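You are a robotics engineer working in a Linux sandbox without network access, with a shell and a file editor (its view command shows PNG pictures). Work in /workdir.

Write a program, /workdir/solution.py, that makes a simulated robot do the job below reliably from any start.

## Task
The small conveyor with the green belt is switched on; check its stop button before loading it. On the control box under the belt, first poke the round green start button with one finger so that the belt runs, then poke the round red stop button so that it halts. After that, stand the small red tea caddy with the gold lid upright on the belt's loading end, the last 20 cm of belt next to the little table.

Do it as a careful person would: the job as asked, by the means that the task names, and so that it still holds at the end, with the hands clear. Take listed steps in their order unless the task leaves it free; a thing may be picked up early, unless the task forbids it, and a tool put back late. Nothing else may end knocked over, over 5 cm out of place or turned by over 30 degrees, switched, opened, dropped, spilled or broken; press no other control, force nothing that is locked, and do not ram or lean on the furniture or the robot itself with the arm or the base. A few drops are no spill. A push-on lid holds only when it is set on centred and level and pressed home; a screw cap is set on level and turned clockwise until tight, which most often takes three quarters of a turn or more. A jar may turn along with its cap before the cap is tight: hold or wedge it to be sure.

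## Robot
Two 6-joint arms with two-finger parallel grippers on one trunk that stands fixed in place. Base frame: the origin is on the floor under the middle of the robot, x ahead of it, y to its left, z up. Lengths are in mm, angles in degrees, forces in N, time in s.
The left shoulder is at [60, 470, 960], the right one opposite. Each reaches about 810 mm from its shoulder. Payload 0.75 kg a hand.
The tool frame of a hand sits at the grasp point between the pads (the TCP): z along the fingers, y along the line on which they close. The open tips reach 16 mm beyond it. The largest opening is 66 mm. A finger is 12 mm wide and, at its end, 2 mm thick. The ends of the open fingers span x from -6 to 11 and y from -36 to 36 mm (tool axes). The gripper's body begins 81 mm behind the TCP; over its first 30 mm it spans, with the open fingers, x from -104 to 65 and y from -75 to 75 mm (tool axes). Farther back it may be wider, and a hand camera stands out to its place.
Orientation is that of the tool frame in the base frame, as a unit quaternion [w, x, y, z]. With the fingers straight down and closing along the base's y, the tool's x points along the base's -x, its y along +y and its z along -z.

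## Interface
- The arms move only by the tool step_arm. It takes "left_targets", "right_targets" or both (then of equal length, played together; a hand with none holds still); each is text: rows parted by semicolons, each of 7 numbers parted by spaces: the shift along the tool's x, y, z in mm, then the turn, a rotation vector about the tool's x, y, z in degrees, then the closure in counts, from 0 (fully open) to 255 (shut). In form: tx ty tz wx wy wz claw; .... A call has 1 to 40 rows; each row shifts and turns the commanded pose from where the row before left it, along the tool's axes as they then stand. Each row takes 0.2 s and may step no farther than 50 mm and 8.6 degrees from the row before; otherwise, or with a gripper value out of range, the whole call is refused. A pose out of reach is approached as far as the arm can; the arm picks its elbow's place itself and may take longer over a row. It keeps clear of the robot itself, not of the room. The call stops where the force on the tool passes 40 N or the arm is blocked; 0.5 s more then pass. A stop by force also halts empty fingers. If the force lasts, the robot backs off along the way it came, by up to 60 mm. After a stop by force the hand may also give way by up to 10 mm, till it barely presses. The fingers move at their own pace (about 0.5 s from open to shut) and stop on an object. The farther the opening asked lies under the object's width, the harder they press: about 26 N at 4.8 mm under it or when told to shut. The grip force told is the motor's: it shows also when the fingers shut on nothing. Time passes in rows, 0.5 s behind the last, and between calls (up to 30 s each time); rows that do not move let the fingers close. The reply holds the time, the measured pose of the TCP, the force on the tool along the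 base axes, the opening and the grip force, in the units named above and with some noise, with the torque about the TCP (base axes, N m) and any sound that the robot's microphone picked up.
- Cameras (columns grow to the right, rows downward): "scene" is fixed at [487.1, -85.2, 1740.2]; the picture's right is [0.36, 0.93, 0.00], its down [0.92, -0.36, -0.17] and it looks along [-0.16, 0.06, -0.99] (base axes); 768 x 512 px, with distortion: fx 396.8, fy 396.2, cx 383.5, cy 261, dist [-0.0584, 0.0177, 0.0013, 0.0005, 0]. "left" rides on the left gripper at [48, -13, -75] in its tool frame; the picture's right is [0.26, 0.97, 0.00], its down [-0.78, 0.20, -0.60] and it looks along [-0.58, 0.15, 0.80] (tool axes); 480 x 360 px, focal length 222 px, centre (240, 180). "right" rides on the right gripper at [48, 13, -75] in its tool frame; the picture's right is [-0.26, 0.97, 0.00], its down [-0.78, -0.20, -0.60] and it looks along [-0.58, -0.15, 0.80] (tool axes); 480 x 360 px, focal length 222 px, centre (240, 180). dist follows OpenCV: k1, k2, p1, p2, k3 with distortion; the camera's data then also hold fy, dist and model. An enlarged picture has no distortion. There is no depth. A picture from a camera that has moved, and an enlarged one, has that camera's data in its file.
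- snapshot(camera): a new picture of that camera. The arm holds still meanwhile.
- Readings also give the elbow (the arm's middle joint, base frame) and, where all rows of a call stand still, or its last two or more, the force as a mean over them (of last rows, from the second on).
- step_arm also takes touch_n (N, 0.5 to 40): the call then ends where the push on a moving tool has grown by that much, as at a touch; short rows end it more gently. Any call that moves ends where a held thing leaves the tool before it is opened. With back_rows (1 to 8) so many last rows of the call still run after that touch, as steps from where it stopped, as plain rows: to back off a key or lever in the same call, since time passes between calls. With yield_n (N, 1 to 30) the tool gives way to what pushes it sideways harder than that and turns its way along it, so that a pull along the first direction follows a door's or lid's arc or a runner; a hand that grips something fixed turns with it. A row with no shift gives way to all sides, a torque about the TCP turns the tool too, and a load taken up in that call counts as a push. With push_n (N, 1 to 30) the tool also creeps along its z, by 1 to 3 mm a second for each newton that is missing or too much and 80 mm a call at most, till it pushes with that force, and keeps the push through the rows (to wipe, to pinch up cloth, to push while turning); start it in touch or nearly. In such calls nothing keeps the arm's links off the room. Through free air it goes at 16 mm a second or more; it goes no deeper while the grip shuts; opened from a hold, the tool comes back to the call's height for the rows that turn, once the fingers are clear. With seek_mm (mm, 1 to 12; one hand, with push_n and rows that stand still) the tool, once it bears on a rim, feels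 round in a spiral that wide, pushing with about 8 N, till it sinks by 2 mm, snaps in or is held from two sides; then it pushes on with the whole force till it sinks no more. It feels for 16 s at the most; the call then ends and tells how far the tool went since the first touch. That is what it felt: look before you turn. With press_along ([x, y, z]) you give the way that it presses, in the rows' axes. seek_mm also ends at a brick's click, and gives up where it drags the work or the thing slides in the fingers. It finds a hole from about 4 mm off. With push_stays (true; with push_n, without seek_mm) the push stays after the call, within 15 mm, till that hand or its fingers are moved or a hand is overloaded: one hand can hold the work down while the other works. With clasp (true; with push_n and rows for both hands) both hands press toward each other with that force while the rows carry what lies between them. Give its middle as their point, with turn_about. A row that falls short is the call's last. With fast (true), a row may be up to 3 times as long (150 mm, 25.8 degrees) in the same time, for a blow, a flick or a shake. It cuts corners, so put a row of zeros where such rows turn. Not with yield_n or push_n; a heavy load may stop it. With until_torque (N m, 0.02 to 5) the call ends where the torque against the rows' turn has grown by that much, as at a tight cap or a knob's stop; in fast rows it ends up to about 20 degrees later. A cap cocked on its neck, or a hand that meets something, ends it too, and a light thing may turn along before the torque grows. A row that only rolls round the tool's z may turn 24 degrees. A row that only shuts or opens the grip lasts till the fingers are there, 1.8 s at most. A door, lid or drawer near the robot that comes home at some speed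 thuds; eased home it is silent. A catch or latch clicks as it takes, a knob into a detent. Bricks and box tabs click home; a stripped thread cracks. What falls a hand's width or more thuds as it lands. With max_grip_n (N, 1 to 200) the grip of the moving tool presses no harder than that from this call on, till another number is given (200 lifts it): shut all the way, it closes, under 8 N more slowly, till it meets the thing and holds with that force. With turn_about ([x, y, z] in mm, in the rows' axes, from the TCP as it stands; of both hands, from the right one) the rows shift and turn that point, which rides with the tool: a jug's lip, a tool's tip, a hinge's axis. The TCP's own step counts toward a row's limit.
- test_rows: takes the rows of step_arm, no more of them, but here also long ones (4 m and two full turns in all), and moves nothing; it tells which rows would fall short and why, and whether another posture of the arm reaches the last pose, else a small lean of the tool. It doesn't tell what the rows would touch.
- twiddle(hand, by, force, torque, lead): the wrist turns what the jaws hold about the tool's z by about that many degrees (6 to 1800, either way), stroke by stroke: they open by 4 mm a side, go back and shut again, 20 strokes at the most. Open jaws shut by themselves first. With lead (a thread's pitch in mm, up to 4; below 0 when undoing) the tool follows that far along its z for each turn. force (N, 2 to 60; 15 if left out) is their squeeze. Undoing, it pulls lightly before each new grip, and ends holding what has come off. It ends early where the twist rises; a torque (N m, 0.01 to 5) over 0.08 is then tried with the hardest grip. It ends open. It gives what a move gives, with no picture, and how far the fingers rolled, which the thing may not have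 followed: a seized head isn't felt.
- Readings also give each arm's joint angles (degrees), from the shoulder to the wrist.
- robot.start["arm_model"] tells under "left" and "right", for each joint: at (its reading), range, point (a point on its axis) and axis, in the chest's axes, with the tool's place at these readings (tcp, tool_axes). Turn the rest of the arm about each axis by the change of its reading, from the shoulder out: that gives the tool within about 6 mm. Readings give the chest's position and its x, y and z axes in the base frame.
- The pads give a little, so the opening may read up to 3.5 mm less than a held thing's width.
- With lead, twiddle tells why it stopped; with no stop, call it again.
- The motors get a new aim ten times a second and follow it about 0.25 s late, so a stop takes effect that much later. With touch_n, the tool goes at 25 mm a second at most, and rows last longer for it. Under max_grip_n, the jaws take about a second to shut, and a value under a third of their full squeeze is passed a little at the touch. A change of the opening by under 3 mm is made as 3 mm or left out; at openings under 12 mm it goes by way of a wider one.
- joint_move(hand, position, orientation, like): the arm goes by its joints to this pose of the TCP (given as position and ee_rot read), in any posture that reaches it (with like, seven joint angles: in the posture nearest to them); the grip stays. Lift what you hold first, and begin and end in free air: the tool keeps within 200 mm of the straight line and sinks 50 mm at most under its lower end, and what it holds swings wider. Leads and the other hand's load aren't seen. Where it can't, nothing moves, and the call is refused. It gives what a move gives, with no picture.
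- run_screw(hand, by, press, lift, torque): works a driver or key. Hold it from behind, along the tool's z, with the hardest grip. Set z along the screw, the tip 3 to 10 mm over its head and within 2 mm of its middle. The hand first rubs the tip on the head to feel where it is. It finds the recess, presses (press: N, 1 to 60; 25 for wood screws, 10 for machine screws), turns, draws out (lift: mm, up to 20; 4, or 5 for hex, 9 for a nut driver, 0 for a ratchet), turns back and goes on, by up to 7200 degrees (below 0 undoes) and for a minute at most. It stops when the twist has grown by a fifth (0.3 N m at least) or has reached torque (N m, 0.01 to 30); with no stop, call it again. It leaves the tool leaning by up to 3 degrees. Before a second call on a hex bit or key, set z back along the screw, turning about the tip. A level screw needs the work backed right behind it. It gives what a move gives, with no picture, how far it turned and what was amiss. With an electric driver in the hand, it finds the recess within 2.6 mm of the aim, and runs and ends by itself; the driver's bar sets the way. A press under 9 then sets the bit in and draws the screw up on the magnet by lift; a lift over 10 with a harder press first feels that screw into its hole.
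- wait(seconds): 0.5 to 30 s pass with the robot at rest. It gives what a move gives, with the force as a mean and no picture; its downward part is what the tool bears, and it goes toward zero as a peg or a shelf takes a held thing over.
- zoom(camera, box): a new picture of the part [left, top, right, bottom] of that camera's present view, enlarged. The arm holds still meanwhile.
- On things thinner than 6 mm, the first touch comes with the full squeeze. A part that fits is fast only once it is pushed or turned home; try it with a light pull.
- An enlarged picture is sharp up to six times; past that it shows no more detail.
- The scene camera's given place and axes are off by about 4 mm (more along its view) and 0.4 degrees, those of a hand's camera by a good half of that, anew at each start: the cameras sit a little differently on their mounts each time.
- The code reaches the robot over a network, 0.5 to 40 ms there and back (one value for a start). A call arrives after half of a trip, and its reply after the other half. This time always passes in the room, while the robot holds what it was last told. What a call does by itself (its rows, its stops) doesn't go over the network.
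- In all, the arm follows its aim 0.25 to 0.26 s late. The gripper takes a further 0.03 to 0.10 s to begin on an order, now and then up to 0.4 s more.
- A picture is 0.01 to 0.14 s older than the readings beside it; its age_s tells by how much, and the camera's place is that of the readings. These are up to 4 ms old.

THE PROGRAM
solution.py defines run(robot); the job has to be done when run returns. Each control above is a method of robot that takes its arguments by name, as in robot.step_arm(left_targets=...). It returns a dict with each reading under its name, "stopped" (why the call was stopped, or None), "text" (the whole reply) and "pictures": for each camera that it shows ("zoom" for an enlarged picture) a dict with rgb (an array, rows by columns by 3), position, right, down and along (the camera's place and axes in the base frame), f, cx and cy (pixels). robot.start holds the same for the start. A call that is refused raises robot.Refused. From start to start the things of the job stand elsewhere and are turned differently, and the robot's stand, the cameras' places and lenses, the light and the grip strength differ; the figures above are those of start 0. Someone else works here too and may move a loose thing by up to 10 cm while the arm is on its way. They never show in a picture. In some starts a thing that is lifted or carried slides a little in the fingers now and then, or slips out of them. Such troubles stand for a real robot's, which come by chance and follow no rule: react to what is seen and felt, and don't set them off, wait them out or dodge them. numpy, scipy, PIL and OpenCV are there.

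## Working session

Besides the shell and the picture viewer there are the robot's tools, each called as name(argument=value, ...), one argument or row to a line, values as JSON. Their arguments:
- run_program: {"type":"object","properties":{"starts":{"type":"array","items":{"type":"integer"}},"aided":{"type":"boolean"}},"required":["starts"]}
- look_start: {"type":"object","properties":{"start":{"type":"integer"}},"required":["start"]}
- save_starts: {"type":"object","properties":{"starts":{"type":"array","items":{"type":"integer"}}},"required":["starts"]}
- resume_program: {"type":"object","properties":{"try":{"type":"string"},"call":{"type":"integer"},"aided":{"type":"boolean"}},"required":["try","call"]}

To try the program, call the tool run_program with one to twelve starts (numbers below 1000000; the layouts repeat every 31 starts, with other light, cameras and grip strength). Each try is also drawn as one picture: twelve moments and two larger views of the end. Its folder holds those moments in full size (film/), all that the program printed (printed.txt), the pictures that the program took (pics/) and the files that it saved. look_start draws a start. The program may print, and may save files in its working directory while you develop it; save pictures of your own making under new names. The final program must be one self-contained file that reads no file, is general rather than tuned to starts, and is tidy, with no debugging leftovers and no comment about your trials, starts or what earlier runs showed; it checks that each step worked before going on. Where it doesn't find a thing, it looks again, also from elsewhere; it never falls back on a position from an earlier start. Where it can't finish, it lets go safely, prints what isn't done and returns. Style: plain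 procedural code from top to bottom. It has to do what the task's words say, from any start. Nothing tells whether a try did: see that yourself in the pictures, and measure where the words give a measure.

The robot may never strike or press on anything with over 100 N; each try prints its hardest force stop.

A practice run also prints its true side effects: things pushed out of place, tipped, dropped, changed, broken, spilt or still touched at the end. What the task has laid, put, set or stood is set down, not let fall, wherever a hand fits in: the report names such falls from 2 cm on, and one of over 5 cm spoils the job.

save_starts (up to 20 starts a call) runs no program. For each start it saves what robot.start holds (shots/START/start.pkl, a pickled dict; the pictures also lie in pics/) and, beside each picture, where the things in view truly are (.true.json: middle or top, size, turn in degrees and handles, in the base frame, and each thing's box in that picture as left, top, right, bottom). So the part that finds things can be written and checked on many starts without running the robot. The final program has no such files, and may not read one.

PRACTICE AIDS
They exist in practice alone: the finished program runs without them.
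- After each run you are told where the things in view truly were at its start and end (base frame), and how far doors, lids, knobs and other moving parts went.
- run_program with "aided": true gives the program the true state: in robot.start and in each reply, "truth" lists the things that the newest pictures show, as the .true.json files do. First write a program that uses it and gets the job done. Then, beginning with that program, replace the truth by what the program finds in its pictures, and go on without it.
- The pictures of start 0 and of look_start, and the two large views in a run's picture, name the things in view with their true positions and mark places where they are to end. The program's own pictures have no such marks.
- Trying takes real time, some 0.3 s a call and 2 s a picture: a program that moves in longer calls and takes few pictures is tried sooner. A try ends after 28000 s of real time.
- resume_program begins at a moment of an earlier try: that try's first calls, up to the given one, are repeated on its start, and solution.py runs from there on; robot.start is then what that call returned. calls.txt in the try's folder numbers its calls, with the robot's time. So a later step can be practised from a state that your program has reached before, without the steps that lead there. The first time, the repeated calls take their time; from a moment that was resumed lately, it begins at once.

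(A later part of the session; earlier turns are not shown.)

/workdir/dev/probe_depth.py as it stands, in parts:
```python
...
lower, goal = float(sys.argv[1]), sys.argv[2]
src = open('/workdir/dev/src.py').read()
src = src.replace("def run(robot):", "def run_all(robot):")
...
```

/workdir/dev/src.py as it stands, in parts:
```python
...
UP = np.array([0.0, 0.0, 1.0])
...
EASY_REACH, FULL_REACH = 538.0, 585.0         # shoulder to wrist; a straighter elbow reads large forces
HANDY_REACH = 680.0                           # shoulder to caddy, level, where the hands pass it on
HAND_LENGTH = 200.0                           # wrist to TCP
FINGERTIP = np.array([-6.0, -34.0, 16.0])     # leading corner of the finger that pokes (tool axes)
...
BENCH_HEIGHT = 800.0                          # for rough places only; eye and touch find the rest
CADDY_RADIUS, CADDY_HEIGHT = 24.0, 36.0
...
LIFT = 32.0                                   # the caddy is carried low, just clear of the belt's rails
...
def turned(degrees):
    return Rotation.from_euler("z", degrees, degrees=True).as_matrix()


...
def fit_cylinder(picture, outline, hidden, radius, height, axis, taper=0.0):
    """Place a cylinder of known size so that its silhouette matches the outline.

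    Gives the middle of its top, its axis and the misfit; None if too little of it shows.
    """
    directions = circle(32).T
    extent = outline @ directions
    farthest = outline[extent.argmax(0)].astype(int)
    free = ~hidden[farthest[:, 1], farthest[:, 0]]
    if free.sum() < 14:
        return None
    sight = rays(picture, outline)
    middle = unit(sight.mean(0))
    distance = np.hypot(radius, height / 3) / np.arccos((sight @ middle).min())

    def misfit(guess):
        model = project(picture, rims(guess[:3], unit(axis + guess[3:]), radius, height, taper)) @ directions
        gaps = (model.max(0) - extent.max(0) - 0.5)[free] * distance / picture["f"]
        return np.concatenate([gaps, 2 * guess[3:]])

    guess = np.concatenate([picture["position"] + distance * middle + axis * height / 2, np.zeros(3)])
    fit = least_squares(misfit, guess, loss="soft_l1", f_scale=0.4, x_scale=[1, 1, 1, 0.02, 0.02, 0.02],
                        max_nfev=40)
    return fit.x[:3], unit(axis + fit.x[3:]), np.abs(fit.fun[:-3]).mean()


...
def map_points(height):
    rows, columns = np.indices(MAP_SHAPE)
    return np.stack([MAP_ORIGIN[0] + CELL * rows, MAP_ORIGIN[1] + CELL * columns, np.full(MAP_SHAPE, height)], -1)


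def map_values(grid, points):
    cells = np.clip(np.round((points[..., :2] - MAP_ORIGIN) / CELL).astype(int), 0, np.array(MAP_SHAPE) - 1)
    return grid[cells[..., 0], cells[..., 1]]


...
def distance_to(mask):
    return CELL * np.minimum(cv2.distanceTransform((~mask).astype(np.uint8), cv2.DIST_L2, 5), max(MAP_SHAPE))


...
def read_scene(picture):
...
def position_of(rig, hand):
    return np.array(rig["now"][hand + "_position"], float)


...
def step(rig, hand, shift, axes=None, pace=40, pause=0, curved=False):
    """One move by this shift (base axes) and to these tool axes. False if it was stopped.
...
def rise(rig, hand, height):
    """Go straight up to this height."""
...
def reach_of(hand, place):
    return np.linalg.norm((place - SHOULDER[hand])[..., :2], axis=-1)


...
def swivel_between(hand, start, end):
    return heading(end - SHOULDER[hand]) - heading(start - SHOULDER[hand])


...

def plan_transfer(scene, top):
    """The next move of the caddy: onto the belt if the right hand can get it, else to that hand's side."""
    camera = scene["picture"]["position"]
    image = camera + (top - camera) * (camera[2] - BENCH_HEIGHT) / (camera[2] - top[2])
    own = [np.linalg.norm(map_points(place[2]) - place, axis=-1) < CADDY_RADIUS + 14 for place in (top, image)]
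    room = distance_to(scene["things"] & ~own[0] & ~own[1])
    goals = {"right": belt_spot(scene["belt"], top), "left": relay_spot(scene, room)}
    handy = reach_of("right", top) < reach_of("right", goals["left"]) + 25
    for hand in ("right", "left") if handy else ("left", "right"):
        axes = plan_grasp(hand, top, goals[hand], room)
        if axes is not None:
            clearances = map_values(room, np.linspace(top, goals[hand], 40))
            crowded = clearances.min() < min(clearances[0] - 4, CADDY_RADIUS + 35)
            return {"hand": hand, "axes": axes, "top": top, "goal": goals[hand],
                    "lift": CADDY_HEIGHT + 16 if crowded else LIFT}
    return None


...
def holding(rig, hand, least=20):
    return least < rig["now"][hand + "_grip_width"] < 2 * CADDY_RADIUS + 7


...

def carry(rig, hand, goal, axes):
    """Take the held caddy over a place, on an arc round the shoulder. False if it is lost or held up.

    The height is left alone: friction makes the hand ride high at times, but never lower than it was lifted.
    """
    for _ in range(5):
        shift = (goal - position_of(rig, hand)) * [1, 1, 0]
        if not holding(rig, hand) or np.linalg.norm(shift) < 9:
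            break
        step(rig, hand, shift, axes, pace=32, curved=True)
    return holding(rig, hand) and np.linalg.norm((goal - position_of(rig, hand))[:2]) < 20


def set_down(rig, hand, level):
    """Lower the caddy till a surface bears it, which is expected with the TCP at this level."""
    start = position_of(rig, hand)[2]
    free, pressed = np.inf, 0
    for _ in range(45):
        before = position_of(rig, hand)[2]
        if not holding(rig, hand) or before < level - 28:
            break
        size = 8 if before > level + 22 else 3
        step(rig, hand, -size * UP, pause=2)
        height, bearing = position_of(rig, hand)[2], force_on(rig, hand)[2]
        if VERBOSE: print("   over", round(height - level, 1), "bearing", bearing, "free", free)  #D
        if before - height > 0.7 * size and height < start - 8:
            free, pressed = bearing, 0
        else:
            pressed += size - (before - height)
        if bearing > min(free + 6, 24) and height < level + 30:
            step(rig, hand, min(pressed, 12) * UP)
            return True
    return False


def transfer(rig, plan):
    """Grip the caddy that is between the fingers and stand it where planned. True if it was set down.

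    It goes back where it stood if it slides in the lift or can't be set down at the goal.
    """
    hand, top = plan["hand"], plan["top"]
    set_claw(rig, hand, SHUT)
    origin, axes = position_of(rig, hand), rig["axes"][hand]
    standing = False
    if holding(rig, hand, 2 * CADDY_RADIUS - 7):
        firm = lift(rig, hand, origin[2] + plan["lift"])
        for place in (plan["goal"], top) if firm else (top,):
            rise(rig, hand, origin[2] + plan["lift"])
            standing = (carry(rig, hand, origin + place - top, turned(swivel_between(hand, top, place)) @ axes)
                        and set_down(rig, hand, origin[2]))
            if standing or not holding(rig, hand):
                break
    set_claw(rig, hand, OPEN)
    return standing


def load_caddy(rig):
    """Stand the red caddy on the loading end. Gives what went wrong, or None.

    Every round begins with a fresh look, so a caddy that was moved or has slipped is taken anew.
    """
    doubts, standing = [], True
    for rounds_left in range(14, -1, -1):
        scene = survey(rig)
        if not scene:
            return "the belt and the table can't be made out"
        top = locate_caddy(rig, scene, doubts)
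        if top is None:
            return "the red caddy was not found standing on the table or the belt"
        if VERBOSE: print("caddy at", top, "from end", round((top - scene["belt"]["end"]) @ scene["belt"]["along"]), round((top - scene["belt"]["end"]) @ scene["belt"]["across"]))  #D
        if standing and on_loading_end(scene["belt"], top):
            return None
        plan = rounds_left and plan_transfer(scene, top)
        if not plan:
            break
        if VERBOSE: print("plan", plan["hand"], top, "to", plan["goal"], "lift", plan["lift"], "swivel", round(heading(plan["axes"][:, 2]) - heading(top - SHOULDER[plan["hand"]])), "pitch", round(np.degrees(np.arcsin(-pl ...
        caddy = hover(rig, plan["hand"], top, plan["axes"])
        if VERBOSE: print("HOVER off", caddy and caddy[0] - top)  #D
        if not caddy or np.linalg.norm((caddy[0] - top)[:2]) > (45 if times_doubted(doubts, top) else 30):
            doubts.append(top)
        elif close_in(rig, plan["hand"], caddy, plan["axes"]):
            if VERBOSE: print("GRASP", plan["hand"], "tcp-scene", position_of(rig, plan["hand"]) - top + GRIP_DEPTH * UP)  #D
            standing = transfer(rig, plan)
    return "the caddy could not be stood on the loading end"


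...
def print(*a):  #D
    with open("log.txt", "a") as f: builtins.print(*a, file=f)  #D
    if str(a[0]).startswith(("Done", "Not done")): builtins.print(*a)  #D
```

```bash
cd /workdir && cp dev/src.py dev/src_015.py && python3 - <<'E'
p='/workdir/dev/src.py'
s=open(p).read()
s=s.replace('''HANDY_REACH = 680.0                           # shoulder to caddy, level, where the hands pass it on
''','''CARRY_REACH = 565.0                           # shoulder to wrist, at most, on the way with the caddy
HANDY_REACH = 680.0                           # shoulder to caddy, level, where the hands pass it on
''')
s=s.replace('''def plan_transfer(scene, top):''','''def crossing(scene, axes):
    """Where the right hand leaves the table and meets the belt, for the shortest way over open floor."""
    belt, spots = scene["belt"], map_points(BENCH_HEIGHT + CADDY_HEIGHT)
    in_reach = reach_of("right", spots) < CARRY_REACH + HAND_LENGTH * np.linalg.norm(axes[:2, 2])
    over_table = in_reach & (distance_to(~scene["table"]) > 10)
    over_belt = (in_reach & ((spots - belt["end"]) @ belt["along"] > CADDY_RADIUS + 12)
                 & (np.abs((spots - belt["end"]) @ belt["across"]) < belt["width"] / 2 - CADDY_RADIUS - 14))
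    if not (over_table.any() and over_belt.any()):
        return []
    meeting = spots[over_belt][distance_to(over_table)[over_belt].argmin()]
    return [spots[over_table][np.linalg.norm(spots[over_table] - meeting, axis=-1).argmin()], meeting]


def plan_transfer(scene, top):''')
old=s[s.index('''            clearances = map_values(room, np.linspace(top, goals[hand], 40))'''):s.index('''    return None


def on_loading_end''')]
new='''            crosses = hand == "right" and map_values(scene["table"], top)
            route = (crossing(scene, axes) if crosses else []) + [goals[hand]]
            clearances = map_values(room, np.linspace([top] + route[:-1], route, 40))
            crowded = clearances.min() < min(map_values(room, top) - 4, CADDY_RADIUS + 35)
            return {"hand": hand, "axes": axes, "top": top, "route": route,
                    "lift": CADDY_HEIGHT + 16 if crowded else LIFT}
'''
s=s.replace(old,new)
old=s[s.index('''        for place in (plan["goal"], top) if firm else (top,):'''):s.index('''            if standing or not holding(rig, hand):''')]
new='''        for route in (plan["route"], plan["route"][-2::-1] + [top]) if firm else ([top],):
            rise(rig, hand, origin[2] + plan["lift"])
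            for place in route:
                arrived = carry(rig, hand, origin + place - top, turned(swivel_between(hand, top, place)) @ axes)
            standing = arrived and set_down(rig, hand, origin[2])
'''
s=s.replace(old,new)
s=s.replace('''top, "to", plan["goal"], "lift"''','''top, "to", *plan["route"], "lift"''')
open(p,'w').write(s)
E
diff dev/src_015.py dev/src.py; cp dev/src.py solution.py
cat > dev/routes.py <<'E'
import glob, sys, numpy as np, importlib.util
sys.path.insert(0,'/workdir/dev'); import lib
spec=importlib.util.spec_from_file_location('s','/workdir/dev/src.py'); s=importlib.util.module_from_spec(spec); spec.loader.exec_module(s)
np.set_printoptions(precision=0,suppress=True)
for d in sorted(glob.glob('/workdir/runs/016_*')+glob.glob('/workdir/runs/021_*')):
    ps=sorted(glob.glob(d+'/pics/*_scene.png'))
    sc=s.read_scene(lib.pic(ps[-2])); b=sc['belt']
    top=min(sc['lids'],key=lambda l:np.linalg.norm(l-b['end']))
    p=s.plan_transfer(sc,top)
    r=p['route']
    print(d[-3:],p['hand'],top[:2],*[x[:2] for x in r],'lift',p['lift'],'pitch',round(np.degrees(np.arcsin(-p['axes'][2,2]))),'R',[round(s.reach_of('right',x)) for x in r], 'cross',len(r)>2 and round(np.linalg.norm(r[0]-r[1])))
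E
python3 dev/routes.py
```

```text
17a18
> CARRY_REACH = 565.0                           # shoulder to wrist, at most, on the way with the caddy
627a629,641
> def crossing(scene, axes):
>     """Where the right hand leaves the table and meets the belt, for the shortest way over open floor."""
>     belt, spots = scene["belt"], map_points(BENCH_HEIGHT + CADDY_HEIGHT)
>     in_reach = reach_of("right", spots) < CARRY_REACH + HAND_LENGTH * np.linalg.norm(axes[:2, 2])
>     over_table = in_reach & (distance_to(~scene["table"]) > 10)
>     over_belt = (in_reach & ((spots - belt["end"]) @ belt["along"] > CADDY_RADIUS + 12)
>                  & (np.abs((spots - belt["end"]) @ belt["across"]) < belt["width"] / 2 - CADDY_RADIUS - 14))
>     if not (over_table.any() and over_belt.any()):
>         return []
>     meeting = spots[over_belt][distance_to(over_table)[over_belt].argmin()]
>     return [spots[over_table][np.linalg.norm(spots[over_table] - meeting, axis=-1).argmin()], meeting]
> 
> 
639,641c653,657
<             clearances = map_values(room, np.linspace(top, goals[hand], 40))
<             crowded = clearances.min() < min(clearances[0] - 4, CADDY_RADIUS + 35)
<             return {"hand": hand, "axes": axes, "top": top, "goal": goals[hand],
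---
>             crosses = hand == "right" and map_values(scene["table"], top)
>             route = (crossing(scene, axes) if crosses else []) + [goals[hand]]
>             clearances = map_values(room, np.linspace([top] + route[:-1], route, 40))
>             crowded = clearances.min() < min(map_values(room, top) - 4, CADDY_RADIUS + 35)
>             return {"hand": hand, "axes": axes, "top": top, "route": route,
786c802
<         for place in (plan["goal"], top) if firm else (top,):
---
>         for route in (plan["route"], plan["route"][-2::-1] + [top]) if firm else ([top],):
788,789c804,806
<             standing = (carry(rig, hand, origin + place - top, turned(swivel_between(hand, top, place)) @ axes)
<                         and set_down(rig, hand, origin[2]))
---
>             for place in route:
>                 arrived = carry(rig, hand, origin + place - top, turned(swivel_between(hand, top, place)) @ axes)
>             standing = arrived and set_down(rig, hand, origin[2])
815c832
<         if VERBOSE: print("plan", plan["hand"], top, "to", plan["goal"], "lift", plan["lift"], "swivel", round(heading(plan["axes"][:, 2]) - heading(top - SHOULDER[plan["hand"]])), "pitch", round(np.degrees(np.arcsin(-plan["axes"][2, 2]))), "wrist", round(wrist_distance(plan["hand"], top, plan["axes"])))  #D
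---
>         if VERBOSE: print("plan", plan["hand"], top, "to", *plan["route"], "lift", plan["lift"], "swivel", round(heading(plan["axes"][:, 2]) - heading(top - SHOULDER[plan["hand"]])), "pitch", round(np.degrees(np.arcsin(-plan["axes"][2, 2]))), "wrist", round(wrist_distance(plan["hand"], top, plan["axes"])))  #D
310 right [396. 128.] [494.  96.] [546. -26.] [ 635. -108.] lift 32.0 pitch 42 R [713, 658, 679] cross 133
311 right [337. 174.] [490. 104.] [538. -18.] [ 627. -100.] lift 32.0 pitch 40 R [717, 658, 677] cross 131
312 right [390. 119.] [524.  58.] [534. -64.] [ 628. -148.] lift 32.0 pitch 46 R [703, 624, 653] cross 122
313 right [449.  86.] [530.  60.] [540. -56.] [ 632. -140.] lift 32.0 pitch 44 R [708, 634, 661] cross 116
314 right [449.  88.] [528.  62.] [544. -60.] [ 636. -144.] lift 32.0 pitch 44 R [709, 634, 662] cross 123
315 right [384. 138.] [488. 106.] [590. -12.] [641. -95.] lift 32.0 pitch 40 R [718, 700, 691] cross 156
316 right [390.  95.] [494.  56.] [538. -60.] [ 622. -142.] lift 32.0 pitch 54 R [682, 630, 651] cross 124
317 right [436.  96.] [518.  70.] [548. -52.] [ 640. -134.] lift 32.0 pitch 44 R [708, 643, 670] cross 126
318 right [463.  78.] [530.  52.] [530. -70.] [ 623. -152.] lift 32.0 pitch 44 R [702, 617, 646] cross 122
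319 right [465.  83.] [536.  52.] [536. -68.] [ 625. -150.] lift 32.0 pitch 42 R [706, 623, 649] cross 120
320 right [454.  83.] [534.  56.] [538. -66.] [ 632. -148.] lift 32.0 pitch 44 R [708, 626, 656] cross 122
321 right [384. 139.] [486. 108.] [580. -14.] [641. -96.] lift 32.0 pitch 40 R [718, 692, 691] cross 154
322 right [339. 193.] [400. 162.] [536.  38.] [626. -44.] lift 32.0 pitch 40 R [718, 696, 708] cross 184
323 right [461.  78.] [528.  54.] [542. -66.] [ 636. -148.] lift 32.0 pitch 44 R [703, 629, 660] cross 121
324 right [437.  97.] [520.  68.] [538. -52.] [ 627. -136.] lift 32.0 pitch 44 R [708, 635, 658] cross 121
325 right [402. 142.] [480. 112.] [594.  -8.] [647. -90.] lift 32.0 pitch 40 R [718, 706, 700] cross 166
326 right [390. 138.] [480. 112.] [586. -10.] [637. -92.] lift 32.0 pitch 40 R [718, 699, 690] cross 162
327 right [398. 132.] [502.  96.] [594. -22.] [ 647. -104.] lift 32.0 pitch 40 R [718, 697, 692] cross 150
328 right [457.  88.] [540.  58.] [540. -64.] [ 633. -146.] lift 32.0 pitch 42 R [714, 629, 658] cross 122
329 right [384. 146.] [466. 122.] [594.  -2.] [637. -85.] lift 32.0 pitch 40 R [718, 710, 694] cross 178
330 right [393. 125.] [484.  98.] [584. -20.] [ 635. -102.] lift 32.0 pitch 44 R [709, 691, 683] cross 155
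331 right [365. 149.] [480. 112.] [534. -10.] [624. -92.] lift 32.0 pitch 40 R [718, 661, 679] cross 133
332 right [383. 133.] [478. 108.] [584.  -4.] [627. -87.] lift 32.0 pitch 42 R [713, 701, 684] cross 154
333 right [377. 130.] [474. 104.] [532. -20.] [ 625. -102.] lift 32.0 pitch 44 R [708, 652, 674] cross 137
```

run_program(
  starts=[313,318,330,322,329,316,311,325],
  aided=true,
)

```text
start 313: the program ran to its end; ended at 154 s after 155 calls; force stops 0; side effects: none; picture: runs/022_start313/film.png
truly, at the start (base frame, mm): date coder start button middle [418.0, -200.0, 708.0], slid to -0.0 (shut 0.0, open 5.0); date coder stop button middle [418.0, -250.0, 708.0], slid to -0.0 (shut 0.0, open 5.0); small tea caddy middle [563.0, 253.0, 818.0], turned -50.0 degrees; date coder infeed top [620.0, -170.0, 800.0], turned -90.0 degrees; date coder power switch middle [413.0, -130.0, 700.0], turned to 90.0 degrees (shut 0.0, open 90.0); packed tea box middle [680.0, 160.0, 830.0], turned -177.0 degrees; small tea caddy middle [440.0, 395.0, 818.0], turned 90.0 degrees; packed tea box middle [680.0, 275.0, 830.0], turned -180.0 degrees
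truly, at the end (base frame, mm): date coder start button middle [418.0, -200.0, 708.0], slid to -0.0 (shut 0.0, open 5.0); date coder stop button middle [418.0, -250.0, 708.0], slid to -0.0 (shut 0.0, open 5.0); small tea caddy middle [638.0, -140.0, 818.0], turned -97.0 degrees; date coder infeed top [620.0, -170.0, 800.0], turned -90.0 degrees; ink cartridge middle [430.0, -710.0, 832.0], turned -90.0 degrees; packed tea box middle [680.0, 505.0, 830.0], turned 177.0 degrees
truly, parts that move: date coder start button slides from 0 (shut) to 5 (open) mm: -0 at the start, -0 to 5 on the way, -0 at the end; date coder stop button slides from 0 (shut) to 5 (open) mm: -0 at the start, -0 to 5 on the way, -0 at the end; date coder power switch turns from 0 (shut) to 90 (open) degrees: 90 at the start, 90 to 90 on the way, 90 at the end
Done: the belt ran and stopped, and the red caddy stands on its loading end.

start 318: the program ran to its end; ended at 142 s after 145 calls; force stops 0; side effects: none; picture: runs/022_start318/film.png
truly, at the start (base frame, mm): date coder start button middle [418.0, -200.0, 708.0], slid to -0.0 (shut 0.0, open 5.0); date coder stop button middle [418.0, -250.0, 708.0], slid to -0.0 (shut 0.0, open 5.0); small tea caddy middle [563.0, 248.0, 818.0], turned 24.0 degrees; date coder infeed top [620.0, -170.0, 800.0], turned -90.0 degrees; date coder power switch middle [413.0, -130.0, 700.0], turned to 90.0 degrees (shut 0.0, open 90.0)
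truly, at the end (base frame, mm): date coder start button middle [418.0, -200.0, 708.0], slid to -0.0 (shut 0.0, open 5.0); date coder stop button middle [418.0, -250.0, 708.0], slid to -0.0 (shut 0.0, open 5.0); small tea caddy middle [639.0, -148.0, 818.0], turned -18.0 degrees; date coder infeed top [620.0, -170.0, 800.0], turned -90.0 degrees; ink cartridge middle [430.0, -710.0, 832.0], turned -90.0 degrees; packed tea box middle [680.0, 505.0, 830.0], turned 177.0 degrees
truly, parts that move: date coder start button slides from 0 (shut) to 5 (open) mm: -0 at the start, -0 to 5 on the way, -0 at the end; date coder stop button slides from 0 (shut) to 5 (open) mm: -0 at the start, -0 to 5 on the way, -0 at the end; date coder power switch turns from 0 (shut) to 90 (open) degrees: 90 at the start, 90 to 90 on the way, 90 at the end
Done: the belt ran and stopped, and the red caddy stands on its loading end.

start 330: the program ran to its end; ended at 204 s after 217 calls; force stops 0; side effects: none; picture: runs/022_start330/film.png
truly, at the start (base frame, mm): date coder start button middle [468.0, -150.0, 708.0], slid to -0.0 (shut 0.0, open 5.0); date coder stop button middle [468.0, -200.0, 708.0], slid to -0.0 (shut 0.0, open 5.0); small tea caddy middle [624.0, 160.0, 818.0], turned 95.0 degrees; date coder infeed top [670.0, -120.0, 800.0], turned -90.0 degrees; date coder power switch middle [463.0, -80.0, 700.0], turned to 90.0 degrees (shut 0.0, open 90.0); small tea caddy middle [548.0, 350.0, 818.0], turned 90.0 degrees; packed tea box middle [730.0, 210.0, 830.0], turned -177.0 degrees
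truly, at the end (base frame, mm): date coder start button middle [468.0, -150.0, 708.0], slid to -0.0 (shut 0.0, open 5.0); date coder stop button middle [468.0, -200.0, 708.0], slid to -0.0 (shut 0.0, open 5.0); small tea caddy middle [640.0, -94.0, 818.0], turned 54.0 degrees; date coder infeed top [670.0, -120.0, 800.0], turned -90.0 degrees; ink cartridge middle [480.0, -660.0, 832.0], turned -90.0 degrees; small tea caddy middle [548.0, 350.0, 818.0], turned 90.0 degrees
truly, parts that move: date coder start button slides from 0 (shut) to 5 (open) mm: -0 at the start, -0 to 5 on the way, -0 at the end; date coder stop button slides from 0 (shut) to 5 (open) mm: -0 at the start, -0 to 5 on the way, -0 at the end; date coder power switch turns from 0 (shut) to 90 (open) degrees: 90 at the start, 90 to 90 on the way, 90 at the end
Done: the belt ran and stopped, and the red caddy stands on its loading end.

start 322: the program ran to its end; ended at 228 s after 242 calls; force stops 0; side effects: none; picture: runs/022_start322/film.png
truly, at the start (base frame, mm): date coder start button middle [419.0, -100.0, 708.0], slid to -0.0 (shut 0.0, open 5.0); date coder stop button middle [419.0, -150.0, 708.0], slid to -0.0 (shut 0.0, open 5.0); small tea caddy middle [470.0, 209.0, 818.0], turned -85.0 degrees; date coder infeed top [620.0, -70.0, 800.0], turned -90.0 degrees; date coder power switch middle [413.0, -30.0, 700.0], turned to 90.0 degrees (shut 0.0, open 90.0); small tea caddy middle [359.0, 400.0, 818.0], turned 90.0 degrees
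truly, at the end (base frame, mm): date coder start button middle [419.0, -100.0, 708.0], slid to -0.0 (shut 0.0, open 5.0); date coder stop button middle [419.0, -150.0, 708.0], slid to -0.0 (shut 0.0, open 5.0); small tea caddy middle [624.0, -44.0, 818.0], turned -128.0 degrees; date coder infeed top [620.0, -70.0, 800.0], turned -90.0 degrees; small tea caddy middle [359.0, 400.0, 818.0], turned 90.0 degrees; ink cartridge middle [430.0, -610.0, 832.0], turned -90.0 degrees
truly, parts that move: date coder start button slides from 0 (shut) to 5 (open) mm: -0 at the start, -0 to 5 on the way, -0 at the end; date coder stop button slides from 0 (shut) to 5 (open) mm: -0 at the start, -0 to 5 on the way, -0 at the end; date coder power switch turns from 0 (shut) to 90 (open) degrees: 90 at the start, 90 to 90 on the way, 90 at the end
Done: the belt ran and stopped, and the red caddy stands on its loading end.

start 329: the program ran to its end; ended at 192 s after 212 calls; force stops 0; side effects: none; picture: runs/022_start329/film.png
truly, at the start (base frame, mm): date coder start button middle [468.0, -150.0, 708.0], slid to -0.0 (shut 0.0, open 5.0); date coder stop button middle [468.0, -200.0, 708.0], slid to -0.0 (shut 0.0, open 5.0); small tea caddy middle [366.0, 261.0, 818.0], turned 62.0 degrees; date coder infeed top [670.0, -120.0, 800.0], turned -90.0 degrees; small tea caddy middle [382.0, 350.0, 818.0], turned 90.0 degrees; date coder power switch middle [463.0, -80.0, 700.0], turned to 90.0 degrees (shut 0.0, open 90.0); packed tea box middle [730.0, 210.0, 830.0], turned -177.0 degrees
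truly, at the end (base frame, mm): date coder start button middle [468.0, -150.0, 708.0], slid to -0.0 (shut 0.0, open 5.0); date coder stop button middle [468.0, -200.0, 708.0], slid to -0.0 (shut 0.0, open 5.0); small tea caddy middle [683.0, -94.0, 818.0], turned -21.0 degrees; date coder infeed top [670.0, -120.0, 800.0], turned -90.0 degrees; small tea caddy middle [382.0, 350.0, 818.0], turned 90.0 degrees; ink cartridge middle [480.0, -660.0, 832.0], turned -90.0 degrees
truly, parts that move: date coder start button slides from 0 (shut) to 5 (open) mm: -0 at the start, -0 to 5 on the way, -0 at the end; date coder stop button slides from 0 (shut) to 5 (open) mm: -0 at the start, -0 to 5 on the way, -0 at the end; date coder power switch turns from 0 (shut) to 90 (open) degrees: 90 at the start, 90 to 90 on the way, 90 at the end
Done: the belt ran and stopped, and the red caddy stands on its loading end.

start 316: the program ran to its end; ended at 99 s after 106 calls; force stops 0; side effects: none; picture: runs/022_start316/film.png
truly, at the start (base frame, mm): date coder start button middle [418.0, -200.0, 708.0], slid to -0.0 (shut 0.0, open 5.0); date coder stop button middle [418.0, -250.0, 708.0], slid to -0.0 (shut 0.0, open 5.0); small tea caddy middle [389.0, 99.0, 818.0], turned 130.0 degrees; date coder infeed top [620.0, -170.0, 800.0], turned -90.0 degrees; date coder power switch middle [413.0, -130.0, 700.0], turned to 90.0 degrees (shut 0.0, open 90.0); packed tea box middle [680.0, 160.0, 830.0], turned -177.0 degrees; small tea caddy middle [551.0, 300.0, 818.0], turned 90.0 degrees; ink cartridge middle [430.0, -710.0, 832.0], turned -90.0 degrees
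truly, at the end (base frame, mm): date coder start button middle [418.0, -200.0, 708.0], slid to -0.0 (shut 0.0, open 5.0); date coder stop button middle [418.0, -250.0, 708.0], slid to -0.0 (shut 0.0, open 5.0); small tea caddy middle [630.0, -139.0, 818.0], turned 101.0 degrees; date coder infeed top [620.0, -170.0, 800.0], turned -90.0 degrees; ink cartridge middle [430.0, -710.0, 832.0], turned -90.0 degrees; small tea caddy middle [551.0, 300.0, 818.0], turned 90.0 degrees; packed tea box middle [680.0, 505.0, 830.0], turned 177.0 degrees
truly, parts that move: date coder start button slides from 0 (shut) to 5 (open) mm: -0 at the start, -0 to 5 on the way, -0 at the end; date coder stop button slides from 0 (shut) to 5 (open) mm: -0 at the start, -0 to 5 on the way, -0 at the end; date coder power switch turns from 0 (shut) to 90 (open) degrees: 90 at the start, 90 to 90 on the way, 90 at the end
Done: the belt ran and stopped, and the red caddy stands on its loading end.

start 311: the program ran to its end; ended at 106 s after 113 calls; force stops 0; side effects: none; picture: runs/022_start311/film.png
truly, at the start (base frame, mm): date coder start button middle [419.0, -150.0, 708.0], slid to -0.0 (shut 0.0, open 5.0); date coder stop button middle [419.0, -200.0, 708.0], slid to -0.0 (shut 0.0, open 5.0); small tea caddy middle [343.0, 179.0, 818.0], turned -6.0 degrees; date coder infeed top [620.0, -120.0, 800.0], turned -90.0 degrees; date coder power switch middle [413.0, -80.0, 700.0], turned to 90.0 degrees (shut 0.0, open 90.0); small tea caddy middle [347.0, 350.0, 818.0], turned 90.0 degrees; packed tea box middle [680.0, 210.0, 830.0], turned -177.0 degrees
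truly, at the end (base frame, mm): date coder start button middle [419.0, -150.0, 708.0], slid to -0.0 (shut 0.0, open 5.0); date coder stop button middle [419.0, -200.0, 708.0], slid to -0.0 (shut 0.0, open 5.0); small tea caddy middle [631.0, -91.0, 818.0], turned -36.0 degrees; date coder infeed top [620.0, -120.0, 800.0], turned -90.0 degrees; small tea caddy middle [347.0, 350.0, 818.0], turned 90.0 degrees; ink cartridge middle [430.0, -660.0, 832.0], turned -90.0 degrees; packed tea box middle [680.0, 555.0, 830.0], turned 177.0 degrees; packed tea box middle [680.0, 440.0, 830.0], turned -177.0 degrees
truly, parts that move: date coder start button slides from 0 (shut) to 5 (open) mm: -0 at the start, -0 to 5 on the way, -0 at the end; date coder stop button slides from 0 (shut) to 5 (open) mm: -0 at the start, -0 to 5 on the way, -0 at the end; date coder power switch turns from 0 (shut) to 90 (open) degrees: 90 at the start, 90 to 90 on the way, 90 at the end
Done: the belt ran and stopped, and the red caddy stands on its loading end.

start 325: the program ran to its end; ended at 110 s after 114 calls; force stops 0; side effects: none; picture: runs/022_start325/film.png
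truly, at the start (base frame, mm): date coder start button middle [469.0, -150.0, 708.0], slid to -0.0 (shut 0.0, open 5.0); date coder stop button middle [469.0, -200.0, 708.0], slid to -0.0 (shut 0.0, open 5.0); small tea caddy middle [374.0, 173.0, 818.0], turned -86.0 degrees; date coder infeed top [670.0, -120.0, 800.0], turned -90.0 degrees; date coder power switch middle [463.0, -80.0, 700.0], turned to 90.0 degrees (shut 0.0, open 90.0)
truly, at the end (base frame, mm): date coder start button middle [469.0, -150.0, 708.0], slid to -0.0 (shut 0.0, open 5.0); date coder stop button middle [469.0, -200.0, 708.0], slid to -0.0 (shut 0.0, open 5.0); small tea caddy middle [668.0, -91.0, 818.0], turned -118.0 degrees; date coder infeed top [670.0, -120.0, 800.0], turned -90.0 degrees; ink cartridge middle [480.0, -660.0, 832.0], turned -90.0 degrees; small tea caddy middle [490.0, 385.0, 818.0], turned 90.0 degrees
truly, parts that move: date coder start button slides from 0 (shut) to 5 (open) mm: -0 at the start, -0 to 5 on the way, -0 at the end; date coder stop button slides from 0 (shut) to 5 (open) mm: -0 at the start, -0 to 5 on the way, -0 at the end; date coder power switch turns from 0 (shut) to 90 (open) degrees: 90 at the start, 90 to 90 on the way, 90 at the end
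Done: the belt ran and stopped, and the red caddy stands on its loading end.
```

```bash
cd /workdir && for d in runs/022_*; do echo $d; grep -E "^plan right" $d/log.txt | cut -c1-200; awk '/HELD right/{f=1} /over |Done|Not done|lids/{f=0} f' $d/log.txt | cut -c1-190; done
```

```text
runs/022_start311
plan right [337.1 173.6 836. ] to [490. 104. 836.] [538. -18. 836.] [ 627. -100.  836.] lift 32.0 swivel 0 pitch 40 wrist 548
HELD right kept 0.96 of 8728
t=74.8 r d=[154.7 -65.8  -0. ] p=[493.5 126.5 894.2] F=[-20.7 -28.5  -0.1] w=43.6 q=[54 57  0 44 -4 26  3]   ['[495.0, 114.0, 885.0]1']
t=76.5 r d=[  45.9 -126.4   -0. ] p=[537.7   1.7 869.2] F=[16.1 18.2 -6.4] w=43.6 q=[ 45  44   0  73 -10  12   9]   ['[538.0, -10.0, 859.0]1']
t=77.8 r d=[ 90.7 -83.6  -0. ] p=[627.  -82.3 897.7] F=[-20.3 -14.1   1.8] w=43.6 q=[35 44  0 68 -8 15  8]   ['[625.0, -93.0, 887.0]1']
t=78.9 r d=[-0. -0. -8.] p=[627.9 -83.1 889.7] F=[-13.6  -8.6   3.1] w=43.6 q=[35 45  0 68 -8 15  8]   ['[626.0, -93.0, 879.0]1']
runs/022_start313
plan right [451.9  89.3 836. ] to [530.  60. 836.] [540. -56. 836.] [ 632.6 -139.8  836. ] lift 32.0 swivel 0 pitch 44 wrist 539
HELD right kept 0.96 of 6881
t=120.8 r d=[ 79.3 -25.5  -0. ] p=[529.1  69.1 891. ] F=[-22.1 -25.5  -0.4] w=46.2 q=[49 53  0 49 -3 31  2]   ['[533.0, 64.0, 881.0]1']
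t=122.2 r d=[   9.  -120.1   -0. ] p=[539.6 -50.8 872.3] F=[18.4 15.8 -5.9] w=46.2 q=[42 38  0 80 -4 17  4]   ['[543.0, -57.0, 863.0]1']
t=123.5 r d=[ 91.1 -84.1  -0. ] p=[ 628.1 -134.   891.5] F=[-20.2 -11.8   0.9] w=46.2 q=[31 41  0 73 -5 20  4]   ['[631.0, -140.0, 883.0]1']
t=124.7 r d=[-0. -0. -8.] p=[ 629.1 -134.3  885.7] F=[-9.6 -5.7  3.8] w=46.2 q=[31 41  0 73 -5 20  4]   ['[632.0, -140.0, 877.0]1']
runs/022_start316
plan right [389.8  95.  836. ] to [494.  56. 836.] [538. -60. 836.] [ 621.9 -141.8  836. ] lift 32.0 swivel 0 pitch 54 wrist 537
HELD right kept 1.00 of 5700
t=70.0 r d=[106.4 -35.   -0. ] p=[498.1  62.  884.9] F=[-19.6 -24.   -1.8] w=45.4 q=[51 56  0 40 -2 52  1]   ['[495.0, 65.0, 879.0]0']
t=71.5 r d=[  43.7 -121.    -0. ] p=[539.9 -57.5 863.6] F=[19.4 16.3 -3.8] w=45.4 q=[41 43  0 68 -3 38  2]   ['[538.0, -55.0, 858.0]2']
t=72.9 r d=[ 85.9 -83.3  -0. ] p=[ 627.3 -141.6  885.6] F=[-17.7 -11.    0.1] w=45.4 q=[30 46  0 59 -2 42  0]   ['[626.0, -140.0, 881.0]0']
t=74.0 r d=[-0. -0. -8.] p=[ 629.4 -141.5  883.4] F=[3.1 1.3 5.4] w=45.4 q=[30 46  0 59 -2 41  1]   ['[628.0, -140.0, 878.0]1']
runs/022_start318
plan right [463.4  77.  836. ] to [530.  52. 836.] [530. -70. 836.] [ 622.6 -151.8  836. ] lift 32.0 swivel 0 pitch 44 wrist 536
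HELD right kept 0.98 of 7644
t=110.6 r d=[ 68.9 -22.6  -0. ] p=[542.   68.9 882.8] F=[-24.2 -25.6  -0.2] w=45.5 q=[48 58  0 40  1 37  0]   ['[542.0, 64.0, 880.0]1']
t=112.0 r d=[  -0.7 -126.8   -0. ] p=[540.3 -55.8 865.5] F=[17.2 13.8 -5.8] w=45.5 q=[40 39  0 80  2 18 -1]   ['[541.0, -62.0, 862.0]1']
t=113.3 r d=[ 93.7 -83.9  -0. ] p=[ 633.5 -140.6  886.1] F=[-20.7 -12.3   0. ] w=45.5 q=[30 42  0 71  1 22  0]   ['[633.0, -147.0, 882.0]1']
t=114.4 r d=[-0. -0. -8.] p=[ 634.5 -141.   878.7] F=[-11.4  -5.5   3.1] w=45.5 q=[30 42  0 71  1 22  0]   ['[634.0, -148.0, 875.0]1']
runs/022_start322
plan right [341.1 187.6 836. ] to [400. 162. 836.] [536.  38. 836.] [626. -44. 836.] lift 32.0 swivel 0 pitch 40 wrist 562
plan right [333.3 187.3 836. ] to [400. 162. 836.] [536.  38. 836.] [626. -44. 836.] lift 32.0 swivel 0 pitch 40 wrist 559
plan right [335. 195. 836.] to [400. 162. 836.] [536.  38. 836.] [626. -44. 836.] lift 32.0 swivel 0 pitch 40 wrist 566
HELD right kept 0.17 of 7066
t=157.9 r d=[-0. -0. -8.] p=[322.2 199.9 863.5] F=[ 0.2 -1.3 -4. ] w=45.3 q=[69 55  0 52 -4 23  4]   ['[332.0, 187.0, 834.0]0']
HELD right kept 1.00 of 6842
t=198.5 r d=[ 66.1 -29.3  -0. ] p=[388.  176.4 866.4] F=[ 4.1  5.6 -4.2] w=45.3 q=[64 57  0 48 -4 25  4]   ['[396.0, 164.0, 856.0]2']
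t=200.3 r d=[ 136.4 -126.9   -0. ] p=[522.6  49.3 865.6] F=[17.3 21.4 -5. ] w=45.3 q=[49 50  0 63 -6 19  6]   ['[528.0, 36.0, 855.0]3']
t=201.6 r d=[ 91.8 -81.8  -0. ] p=[615.4 -31.6 888.6] F=[-19.1 -14.3   1.6] w=45.3 q=[39 50  0 59 -4 20  4]   ['[620.0, -45.0, 878.0]0']
t=202.8 r d=[-0. -0. -8.] p=[616.2 -31.6 880.2] F=[-17.7 -13.3   3. ] w=45.3 q=[39 51  0 59 -4 20  4]   ['[620.0, -45.0, 870.0]1']
runs/022_start325
plan right [382. 177. 836.] to [480. 112. 836.] [594.  -8. 836.] [677.4 -90.  836. ] lift 32.0 swivel 0 pitch 40 wrist 570
HELD right kept 0.90 of 6983
t=78.0 r d=[ 99.5 -61.9  -0. ] p=[474.2 114.4 865. ] F=[15.2 22.9 -7.5] w=45.4 q=[56 55  0 50 -6 27  4]   ['[472.0, 110.0, 858.0]1']
t=79.9 r d=[ 113.4 -122.5   -0. ] p=[589.6  -6.1 861.8] F=[10.9 10.3 -8.4] w=45.4 q=[42 52  0 57 -6 24  4]   ['[587.0, -10.0, 855.0]1']
t=81.2 r d=[ 81.4 -84.   -0. ] p=[668.9 -86.6 893.1] F=[-23.2 -15.5   0.4] w=45.4 q=[33 53  0 50 -6 27  4]   ['[666.0, -90.0, 886.0]1']
t=82.4 r d=[-0. -0. -8.] p=[669.4 -86.2 886.6] F=[-13.4  -9.4   2.9] w=45.4 q=[33 54  0 50 -6 27  4]   ['[666.0, -90.0, 880.0]1']
runs/022_start329
plan right [386. 145. 836.] to [466. 122. 836.] [594.  -2. 836.] [637.3 -84.8 836. ] lift 32.0 swivel 0 pitch 40 wrist 543
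plan right [412.  162.8 836. ] to [468. 120. 836.] [594.  -2. 836.] [677.  -85.3 836. ] lift 32.0 swivel 0 pitch 40 wrist 571
HELD right kept 0.95 of 7308
t=113.2 r d=[ 82.2 -20.1  -0. ] p=[475.6 109.8 889. ] F=[ 8.9 11.8  2.2] w=0.0 q=[53 52  0 52  8 27 -5] stopped in row 3 (right hand): the held thing left the tool; the commanded pose is now
t=114.7 r d=[0. 0. 0.] p=[475.9 109.5 888.7] F=[ 8.8 11.2  1.4] w=65.7 q=[53 52  0 53  7 27 -5]   ['[496.0, 142.0, 818.0]0']
t=116.0 r d=[ 0.   0.  41.3] p=[475.4 108.4 906.3] F=[-0.9 -1.4 -7.3] w=65.7 q=[53 52  0 50  6 32 -4]   ['[496.0, 142.0, 818.0]0']
t=117.0 r d=[ 0.   0.  23.7] p=[476.5 109.5 930.5] F=[-0.4 -1.3 -8.7] w=65.7 q=[53 51  0 46  6 36 -3]   ['[496.0, 142.0, 818.0]0']
t=120.9 r d=[-186.5 -609.5   99.5] p=[ 289.2 -495.7 1059.4] F=[ 1.1  0.2 -8.7] w=65.7 q=[ -8 -27   0 116   2  87  -8]   ['[496.0, 142.0, 818.0]0']
t=121.6 r d=[  0.8  -4.3 -29.4] p=[ 290.4 -502.  1038.1] F=[5.7 0.4 6.3] w=65.7 q=[ -9 -27   0 120   2  82  -9]   ['[496.0, 142.0, 818.0]0']
HELD right kept 0.98 of 8466
t=161.3 r d=[ 56.8 -40.3  -0. ] p=[475.5 106.9 863. ] F=[18.6 23.6 -6.7] w=45.9 q=[53 54  0 53  9 26 -7]   ['[468.0, 110.0, 854.0]2']
t=163.0 r d=[ 127.2 -125.4   -0. ] p=[602.3 -16.9 862.5] F=[22.1 16.5 -5.4] w=45.9 q=[39 53  0 56 10 24 -8]   ['[596.0, -12.0, 855.0]2']
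t=164.4 r d=[ 83.4 -84.9  -0. ] p=[ 686.1 -100.8  888.2] F=[-26.3 -12.7  -0.3] w=45.3 q=[29 56  0 46  8 29 -6]   ['[679.0, -96.0, 881.0]0']
t=165.5 r d=[-0. -0. -8.] p=[ 687.  -100.6  882. ] F=[-9.2 -4.5  3.4] w=45.3 q=[29 57  0 46  8 29 -6]   ['[680.0, -96.0, 875.0]0']
runs/022_start330
plan right [392.  128.7 836. ] to [492.  98. 836.] [586. -20. 836.] [ 637. -102.  836.] lift 32.0 swivel 0 pitch 42 wrist 536
plan right [388.6 122.3 836. ] to [474.  98. 836.] [586. -20. 836.] [ 627. -102.  836.] lift 32.0 swivel 0 pitch 46 wrist 539
HELD right kept 0.88 of 6290
t=111.9 r d=[102.7 -27.6  -0. ] p=[498.7 109.8 877.3] F=[-2.9 -3.5 -0.2] w=0.0 q=[53 60  0 38 -2 38  1] stopped in row 4 (right hand): the held thing left the tool; the commanded pose is now
t=113.8 r d=[0. 0. 0.] p=[498.8 109.8 877.4] F=[-2.8 -4.2 -0.1] w=66.0 q=[53 60  0 38 -2 38  1]   ['[452.0, 151.0, 818.0]0']
t=115.3 r d=[ 0.   0.  52.6] p=[498.5 109.1 906.1] F=[-0.3 -0.8 -7.8] w=66.0 q=[53 61  0 30 -2 47  1]   ['[452.0, 151.0, 818.0]0']
t=116.3 r d=[ 0.   0.  23.9] p=[499.4 110.9 930. ] F=[ 6.1  7.6 -4.6] w=66.0 q=[53 64  0 18 -2 55  1]   ['[452.0, 151.0, 818.0]0']
t=120.5 r d=[-209.4 -610.9  100. ] p=[ 292.2 -498.1 1059.1] F=[ 3.7 -0.4 -8.2] w=66.0 q=[ -8 -26   0 116   1  87  -8]   ['[452.0, 151.0, 818.0]0']
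t=121.2 r d=[ -2.2  -1.9 -29.1] p=[ 290.9 -501.2 1036.1] F=[11.6 -0.5  5.6] w=66.0 q=[ -9 -26   0 120   1  82  -9]   ['[452.0, 151.0, 818.0]0']
HELD right kept 0.93 of 6118
t=175.5 r d=[ 89.7 -20.1  -0. ] p=[483.9 107.4 876.9] F=[-18.9 -25.3   0.1] w=46.0 q=[54 59  0 38 -1 42  0]   ['[481.0, 110.0, 879.0]0']
t=177.3 r d=[ 110.8 -122.1   -0. ] p=[592.3 -13.3 846. ] F=[24.8 22.2 -5.9] w=46.0 q=[41 57  0 47 -2 37  1]   ['[591.0, -13.0, 847.0]2']
t=178.4 r d=[ 43.4 -83.4  -0. ] p=[633.3 -95.1 845.9] F=[24.3 16.  -5. ] w=46.0 q=[33 52  0 56 -2 33  1]   ['[632.0, -95.0, 846.0]2']
t=179.5 r d=[-0. -0. -8.] p=[635.  -95.1 847.1] F=[15.8 10.8 -2.8] w=46.0 q=[33 52  0 56 -2 32  1]   ['[634.0, -96.0, 847.0]1']
```

```bash
cd /workdir && grep -n -B4 -A5 "stopped" runs/014_start128/log.txt | cut -c1-260; python3 - <<'E'
import re,glob,numpy as np
# height of the hand over the grip level at the end of each carry leg, old single arc vs. legs
for run in ('014','015','022'):
    out=[]
    for f in sorted(glob.glob(f'runs/{run}_*/log.txt')):
        L=open(f).read().split('\n')
        for i,l in enumerate(L):
            if l.startswith('HELD'):
                j=i-1
                while 'd=[0. 0. 0.]' not in L[j]: j-=1
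                z0=float(re.search(r'p=\[(.*?)\]',L[j]).group(1).split()[2])
                zs=[];Fs=[]
                for k in range(i+1,i+6):
                    m=re.search(r'd=\[(.*?)\] p=\[(.*?)\] F=\[(.*?)\]',L[k])
                    if not m: break
                    d,p,F=(np.array(g.split(),float) for g in m.groups())
                    if np.linalg.norm(d[:2])<5: break
                    zs.append(round(p[2]-z0)); Fs.append(round(np.linalg.norm(F)))
                out.append((l.split()[1][0],zs,Fs))
    print(run,'L',[o[1] for o in out if o[0]=='l']); print(run,'R',[(o[1],o[2]) for o in out if o[0]=='r'])
E
```

```text
165-t=105.3 r d=[ 0.   0.  27.8] p=[443.9  98.1 843.5] F=[-3.2 -2.6 -9.1] w=46.0 q=[ 57  51   0  61 -10  26   8]   
166-t=106.6 r d=[0.  0.  5.6] p=[444.4  98.7 849.3] F=[-1.5 -2.1 -8.7] w=45.5 q=[57 51  0 60 -9 27  7]   
167-HELD ?
168-t=107.5 r d=[41.6  2.5 -0.2] p=[486.8 104.  880.6] F=[-19.1 -25.1   0.1] w=45.5 q=[54 55  0 47 -8 32  6]   
169:t=109.8 r d=[ 138.2 -236.8  -31.5] p=[553.9 -16.2 852.1] F=[-14.6 -16.3   1.9] w=45.2 q=[ 44  46   0  70 -13  18  15] stopped in row 9 (right hand): the force on the tool passed its limit at 40 N (the readings are from after the stop); the commanded pose i
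170-t=111.4 r d=[  71.1 -116.6   -3. ] p=[ 621.7 -114.9  853.1] F=[15.5 16.2  3.3] w=45.2 q=[ 34  45   0  74 -16  14  16]  ['stops so far: 1, the hardest at 40 N'] 
171-t=112.1 r d=[  3.3 -17.9  -4. ] p=[ 626.2 -130.8  853. ] F=[14.1 17.7  5.2] w=45.2 q=[ 32  44   0  76 -13  12  11]  ['stops so far: 1, the hardest at 40 N'] 
172-t=113.2 r d=[-0. -0. -8.] p=[ 626.4 -130.9  852.9] F=[ 7.5 11.4  8.6] w=45.2 q=[ 32  44   0  76 -13  11  12]  ['stops so far: 1, the hardest at 40 N'] 
173-   over 31.8 bearing 8.6 free inf
174-t=114.3 r d=[-0. -0. -8.] p=[ 628.2 -131.   852.6] F=[-1.5  3.8 12.5] w=45.2 q=[ 32  44   0  76 -14  10  13]  ['stops so far: 1, the hardest at 40 N'] 
--
187-t=123.2 r d=[ 0.   0.  34.7] p=[ 626.5 -147.4  929.5] F=[-2.5 -0.8 -9.2] w=66.0 q=[30 37  0 71 -6 28  3]  ['stops so far: 1, the hardest at 40 N'] 
188-t=126.5 r d=[-336.5 -352.6  100.5] p=[ 297.2 -501.1 1053.1] F=[10.5 -0.5  3. ] w=66.0 q=[ -9 -26   0 116   2  85  -9]  ['stops so far: 1, the hardest at 40 N'] 
189-lids [array([ 657.6, -139.3,  836. ]), array([388.4, 295.9, 836. ])] [38.8 -4.3]
190-caddy at [ 657.6 -139.3  836. ] from end 114 33
191:Done: the belt ran and stopped, and the red caddy stands on its loading end.
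014 L [[42], [33], [38], [31], [48], [40], [44], [36], [34], [47], [34], [44], [36]]
014 R [([60, 3], [29, 30]), ([60, 4], [29, 24]), ([32], [19]), ([58, 4], [28, 28]), ([58, 5], [32, 28]), ([60, 5], [31, 25]), ([35], [29]), ([60, 1], [27, 26]), ([59, -1], [30, 29]), ([60, 4], [30, 27]), ([79, 28], [30, 29])]
015 L [[48], [51], [40], [36], [46], [47], [35], [41], [41], [], [48]]
015 R [([40], [27]), ([34], [11]), ([41], [9]), ([61], [26]), ([35], [10]), ([36], [30]), ([35], [29]), ([60], [26]), ([54], [17]), ([53], [18])]
022 L [[40], [47], [42], [40, 40], [48], [45], [49], [39]]
022 R [([68, 43, 71], [35, 25, 25]), ([62, 43, 63], [34, 25, 23]), ([61, 40, 62], [31, 26, 21]), ([61, 44, 64], [35, 23, 24]), ([], []), ([37, 36, 59], [8, 28, 24]), ([41, 38, 69], [28, 17, 28]), ([61], [15]), ([36, 35, 61], [31, 28, 29]), ([63], [5]), ([62, 31, 31], [32, 34, 30])]
```

```bash
cd /workdir && python3 - <<'E'
p='/workdir/dev/src.py'
s=open(p).read()
old=s[s.index('def carry(rig, hand, goal, axes):'):s.index('def set_down(')]
new='''def carry(rig, hand, poses):
    """Take the held caddy through these poses, on arcs round the shoulder. False if it is lost or held up.

    Friction makes the hand ride high while the arm stretches, so it is aimed lower on those legs.
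    """
    sunk = 0
    for goal, axes in poses:
        sink = np.clip(reach_of(hand, goal) - reach_of(hand, position_of(rig, hand)), 0, 25)
        for _ in range(5):
            shift = (goal - position_of(rig, hand)) * [1, 1, 0]
            if not holding(rig, hand) or np.linalg.norm(shift) < 9:
                break
            step(rig, hand, shift + (sunk - sink) * UP, axes, pace=32, curved=True)
            sunk = sink
    return holding(rig, hand) and np.linalg.norm((poses[-1][0] - position_of(rig, hand))[:2]) < 20


'''
s=s.replace(old,new)
old=s[s.index('''            for place in route:
                arrived'''):s.index('''            if standing or not holding(rig, hand):''')]
new='''            poses = [(origin + place - top, turned(swivel_between(hand, top, place)) @ axes) for place in route]
            standing = carry(rig, hand, poses) and set_down(rig, hand, origin[2])
'''
s=s.replace(old,new)
open(p,'w').write(s)
E
cp dev/src.py solution.py; cat > dev/legs.py <<'E'
import re,glob,sys,numpy as np
for run in sys.argv[1:]:
    for f in sorted(glob.glob(f'/workdir/runs/{run}_*/log.txt')):
        L=open(f).read().split('\n'); out=[]
        for i,l in enumerate(L):
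            if l.startswith('HELD'):
                j=i-1
                while 'd=[0. 0. 0.]' not in L[j]: j-=1
                z0=float(re.search(r'p=\[(.*?)\]',L[j]).group(1).split()[2]); legs=[]
                for k in range(i+1,i+12):
                    m=re.search(r'd=\[(.*?)\] p=\[(.*?)\] F=\[(.*?)\]',L[k])
                    if not m: break
                    d,p,F=(np.array(g.split(),float) for g in m.groups())
                    if np.linalg.norm(d[:2])<5: break
                    legs.append('%dmm dz%+d h%d F%d%s'%(np.linalg.norm(d[:2]),d[2],p[2]-z0,np.linalg.norm(F),' LOST' if 'left the tool' in L[k] else ' STOP' if 'stopped' in L[k] else ''))
                out.append(l.split()[1][0].upper()+' k'+l.split()[3]+' '+', '.join(legs))
        print(f[14:26],' | '.join(out))
E
```

```text
(no output)
```

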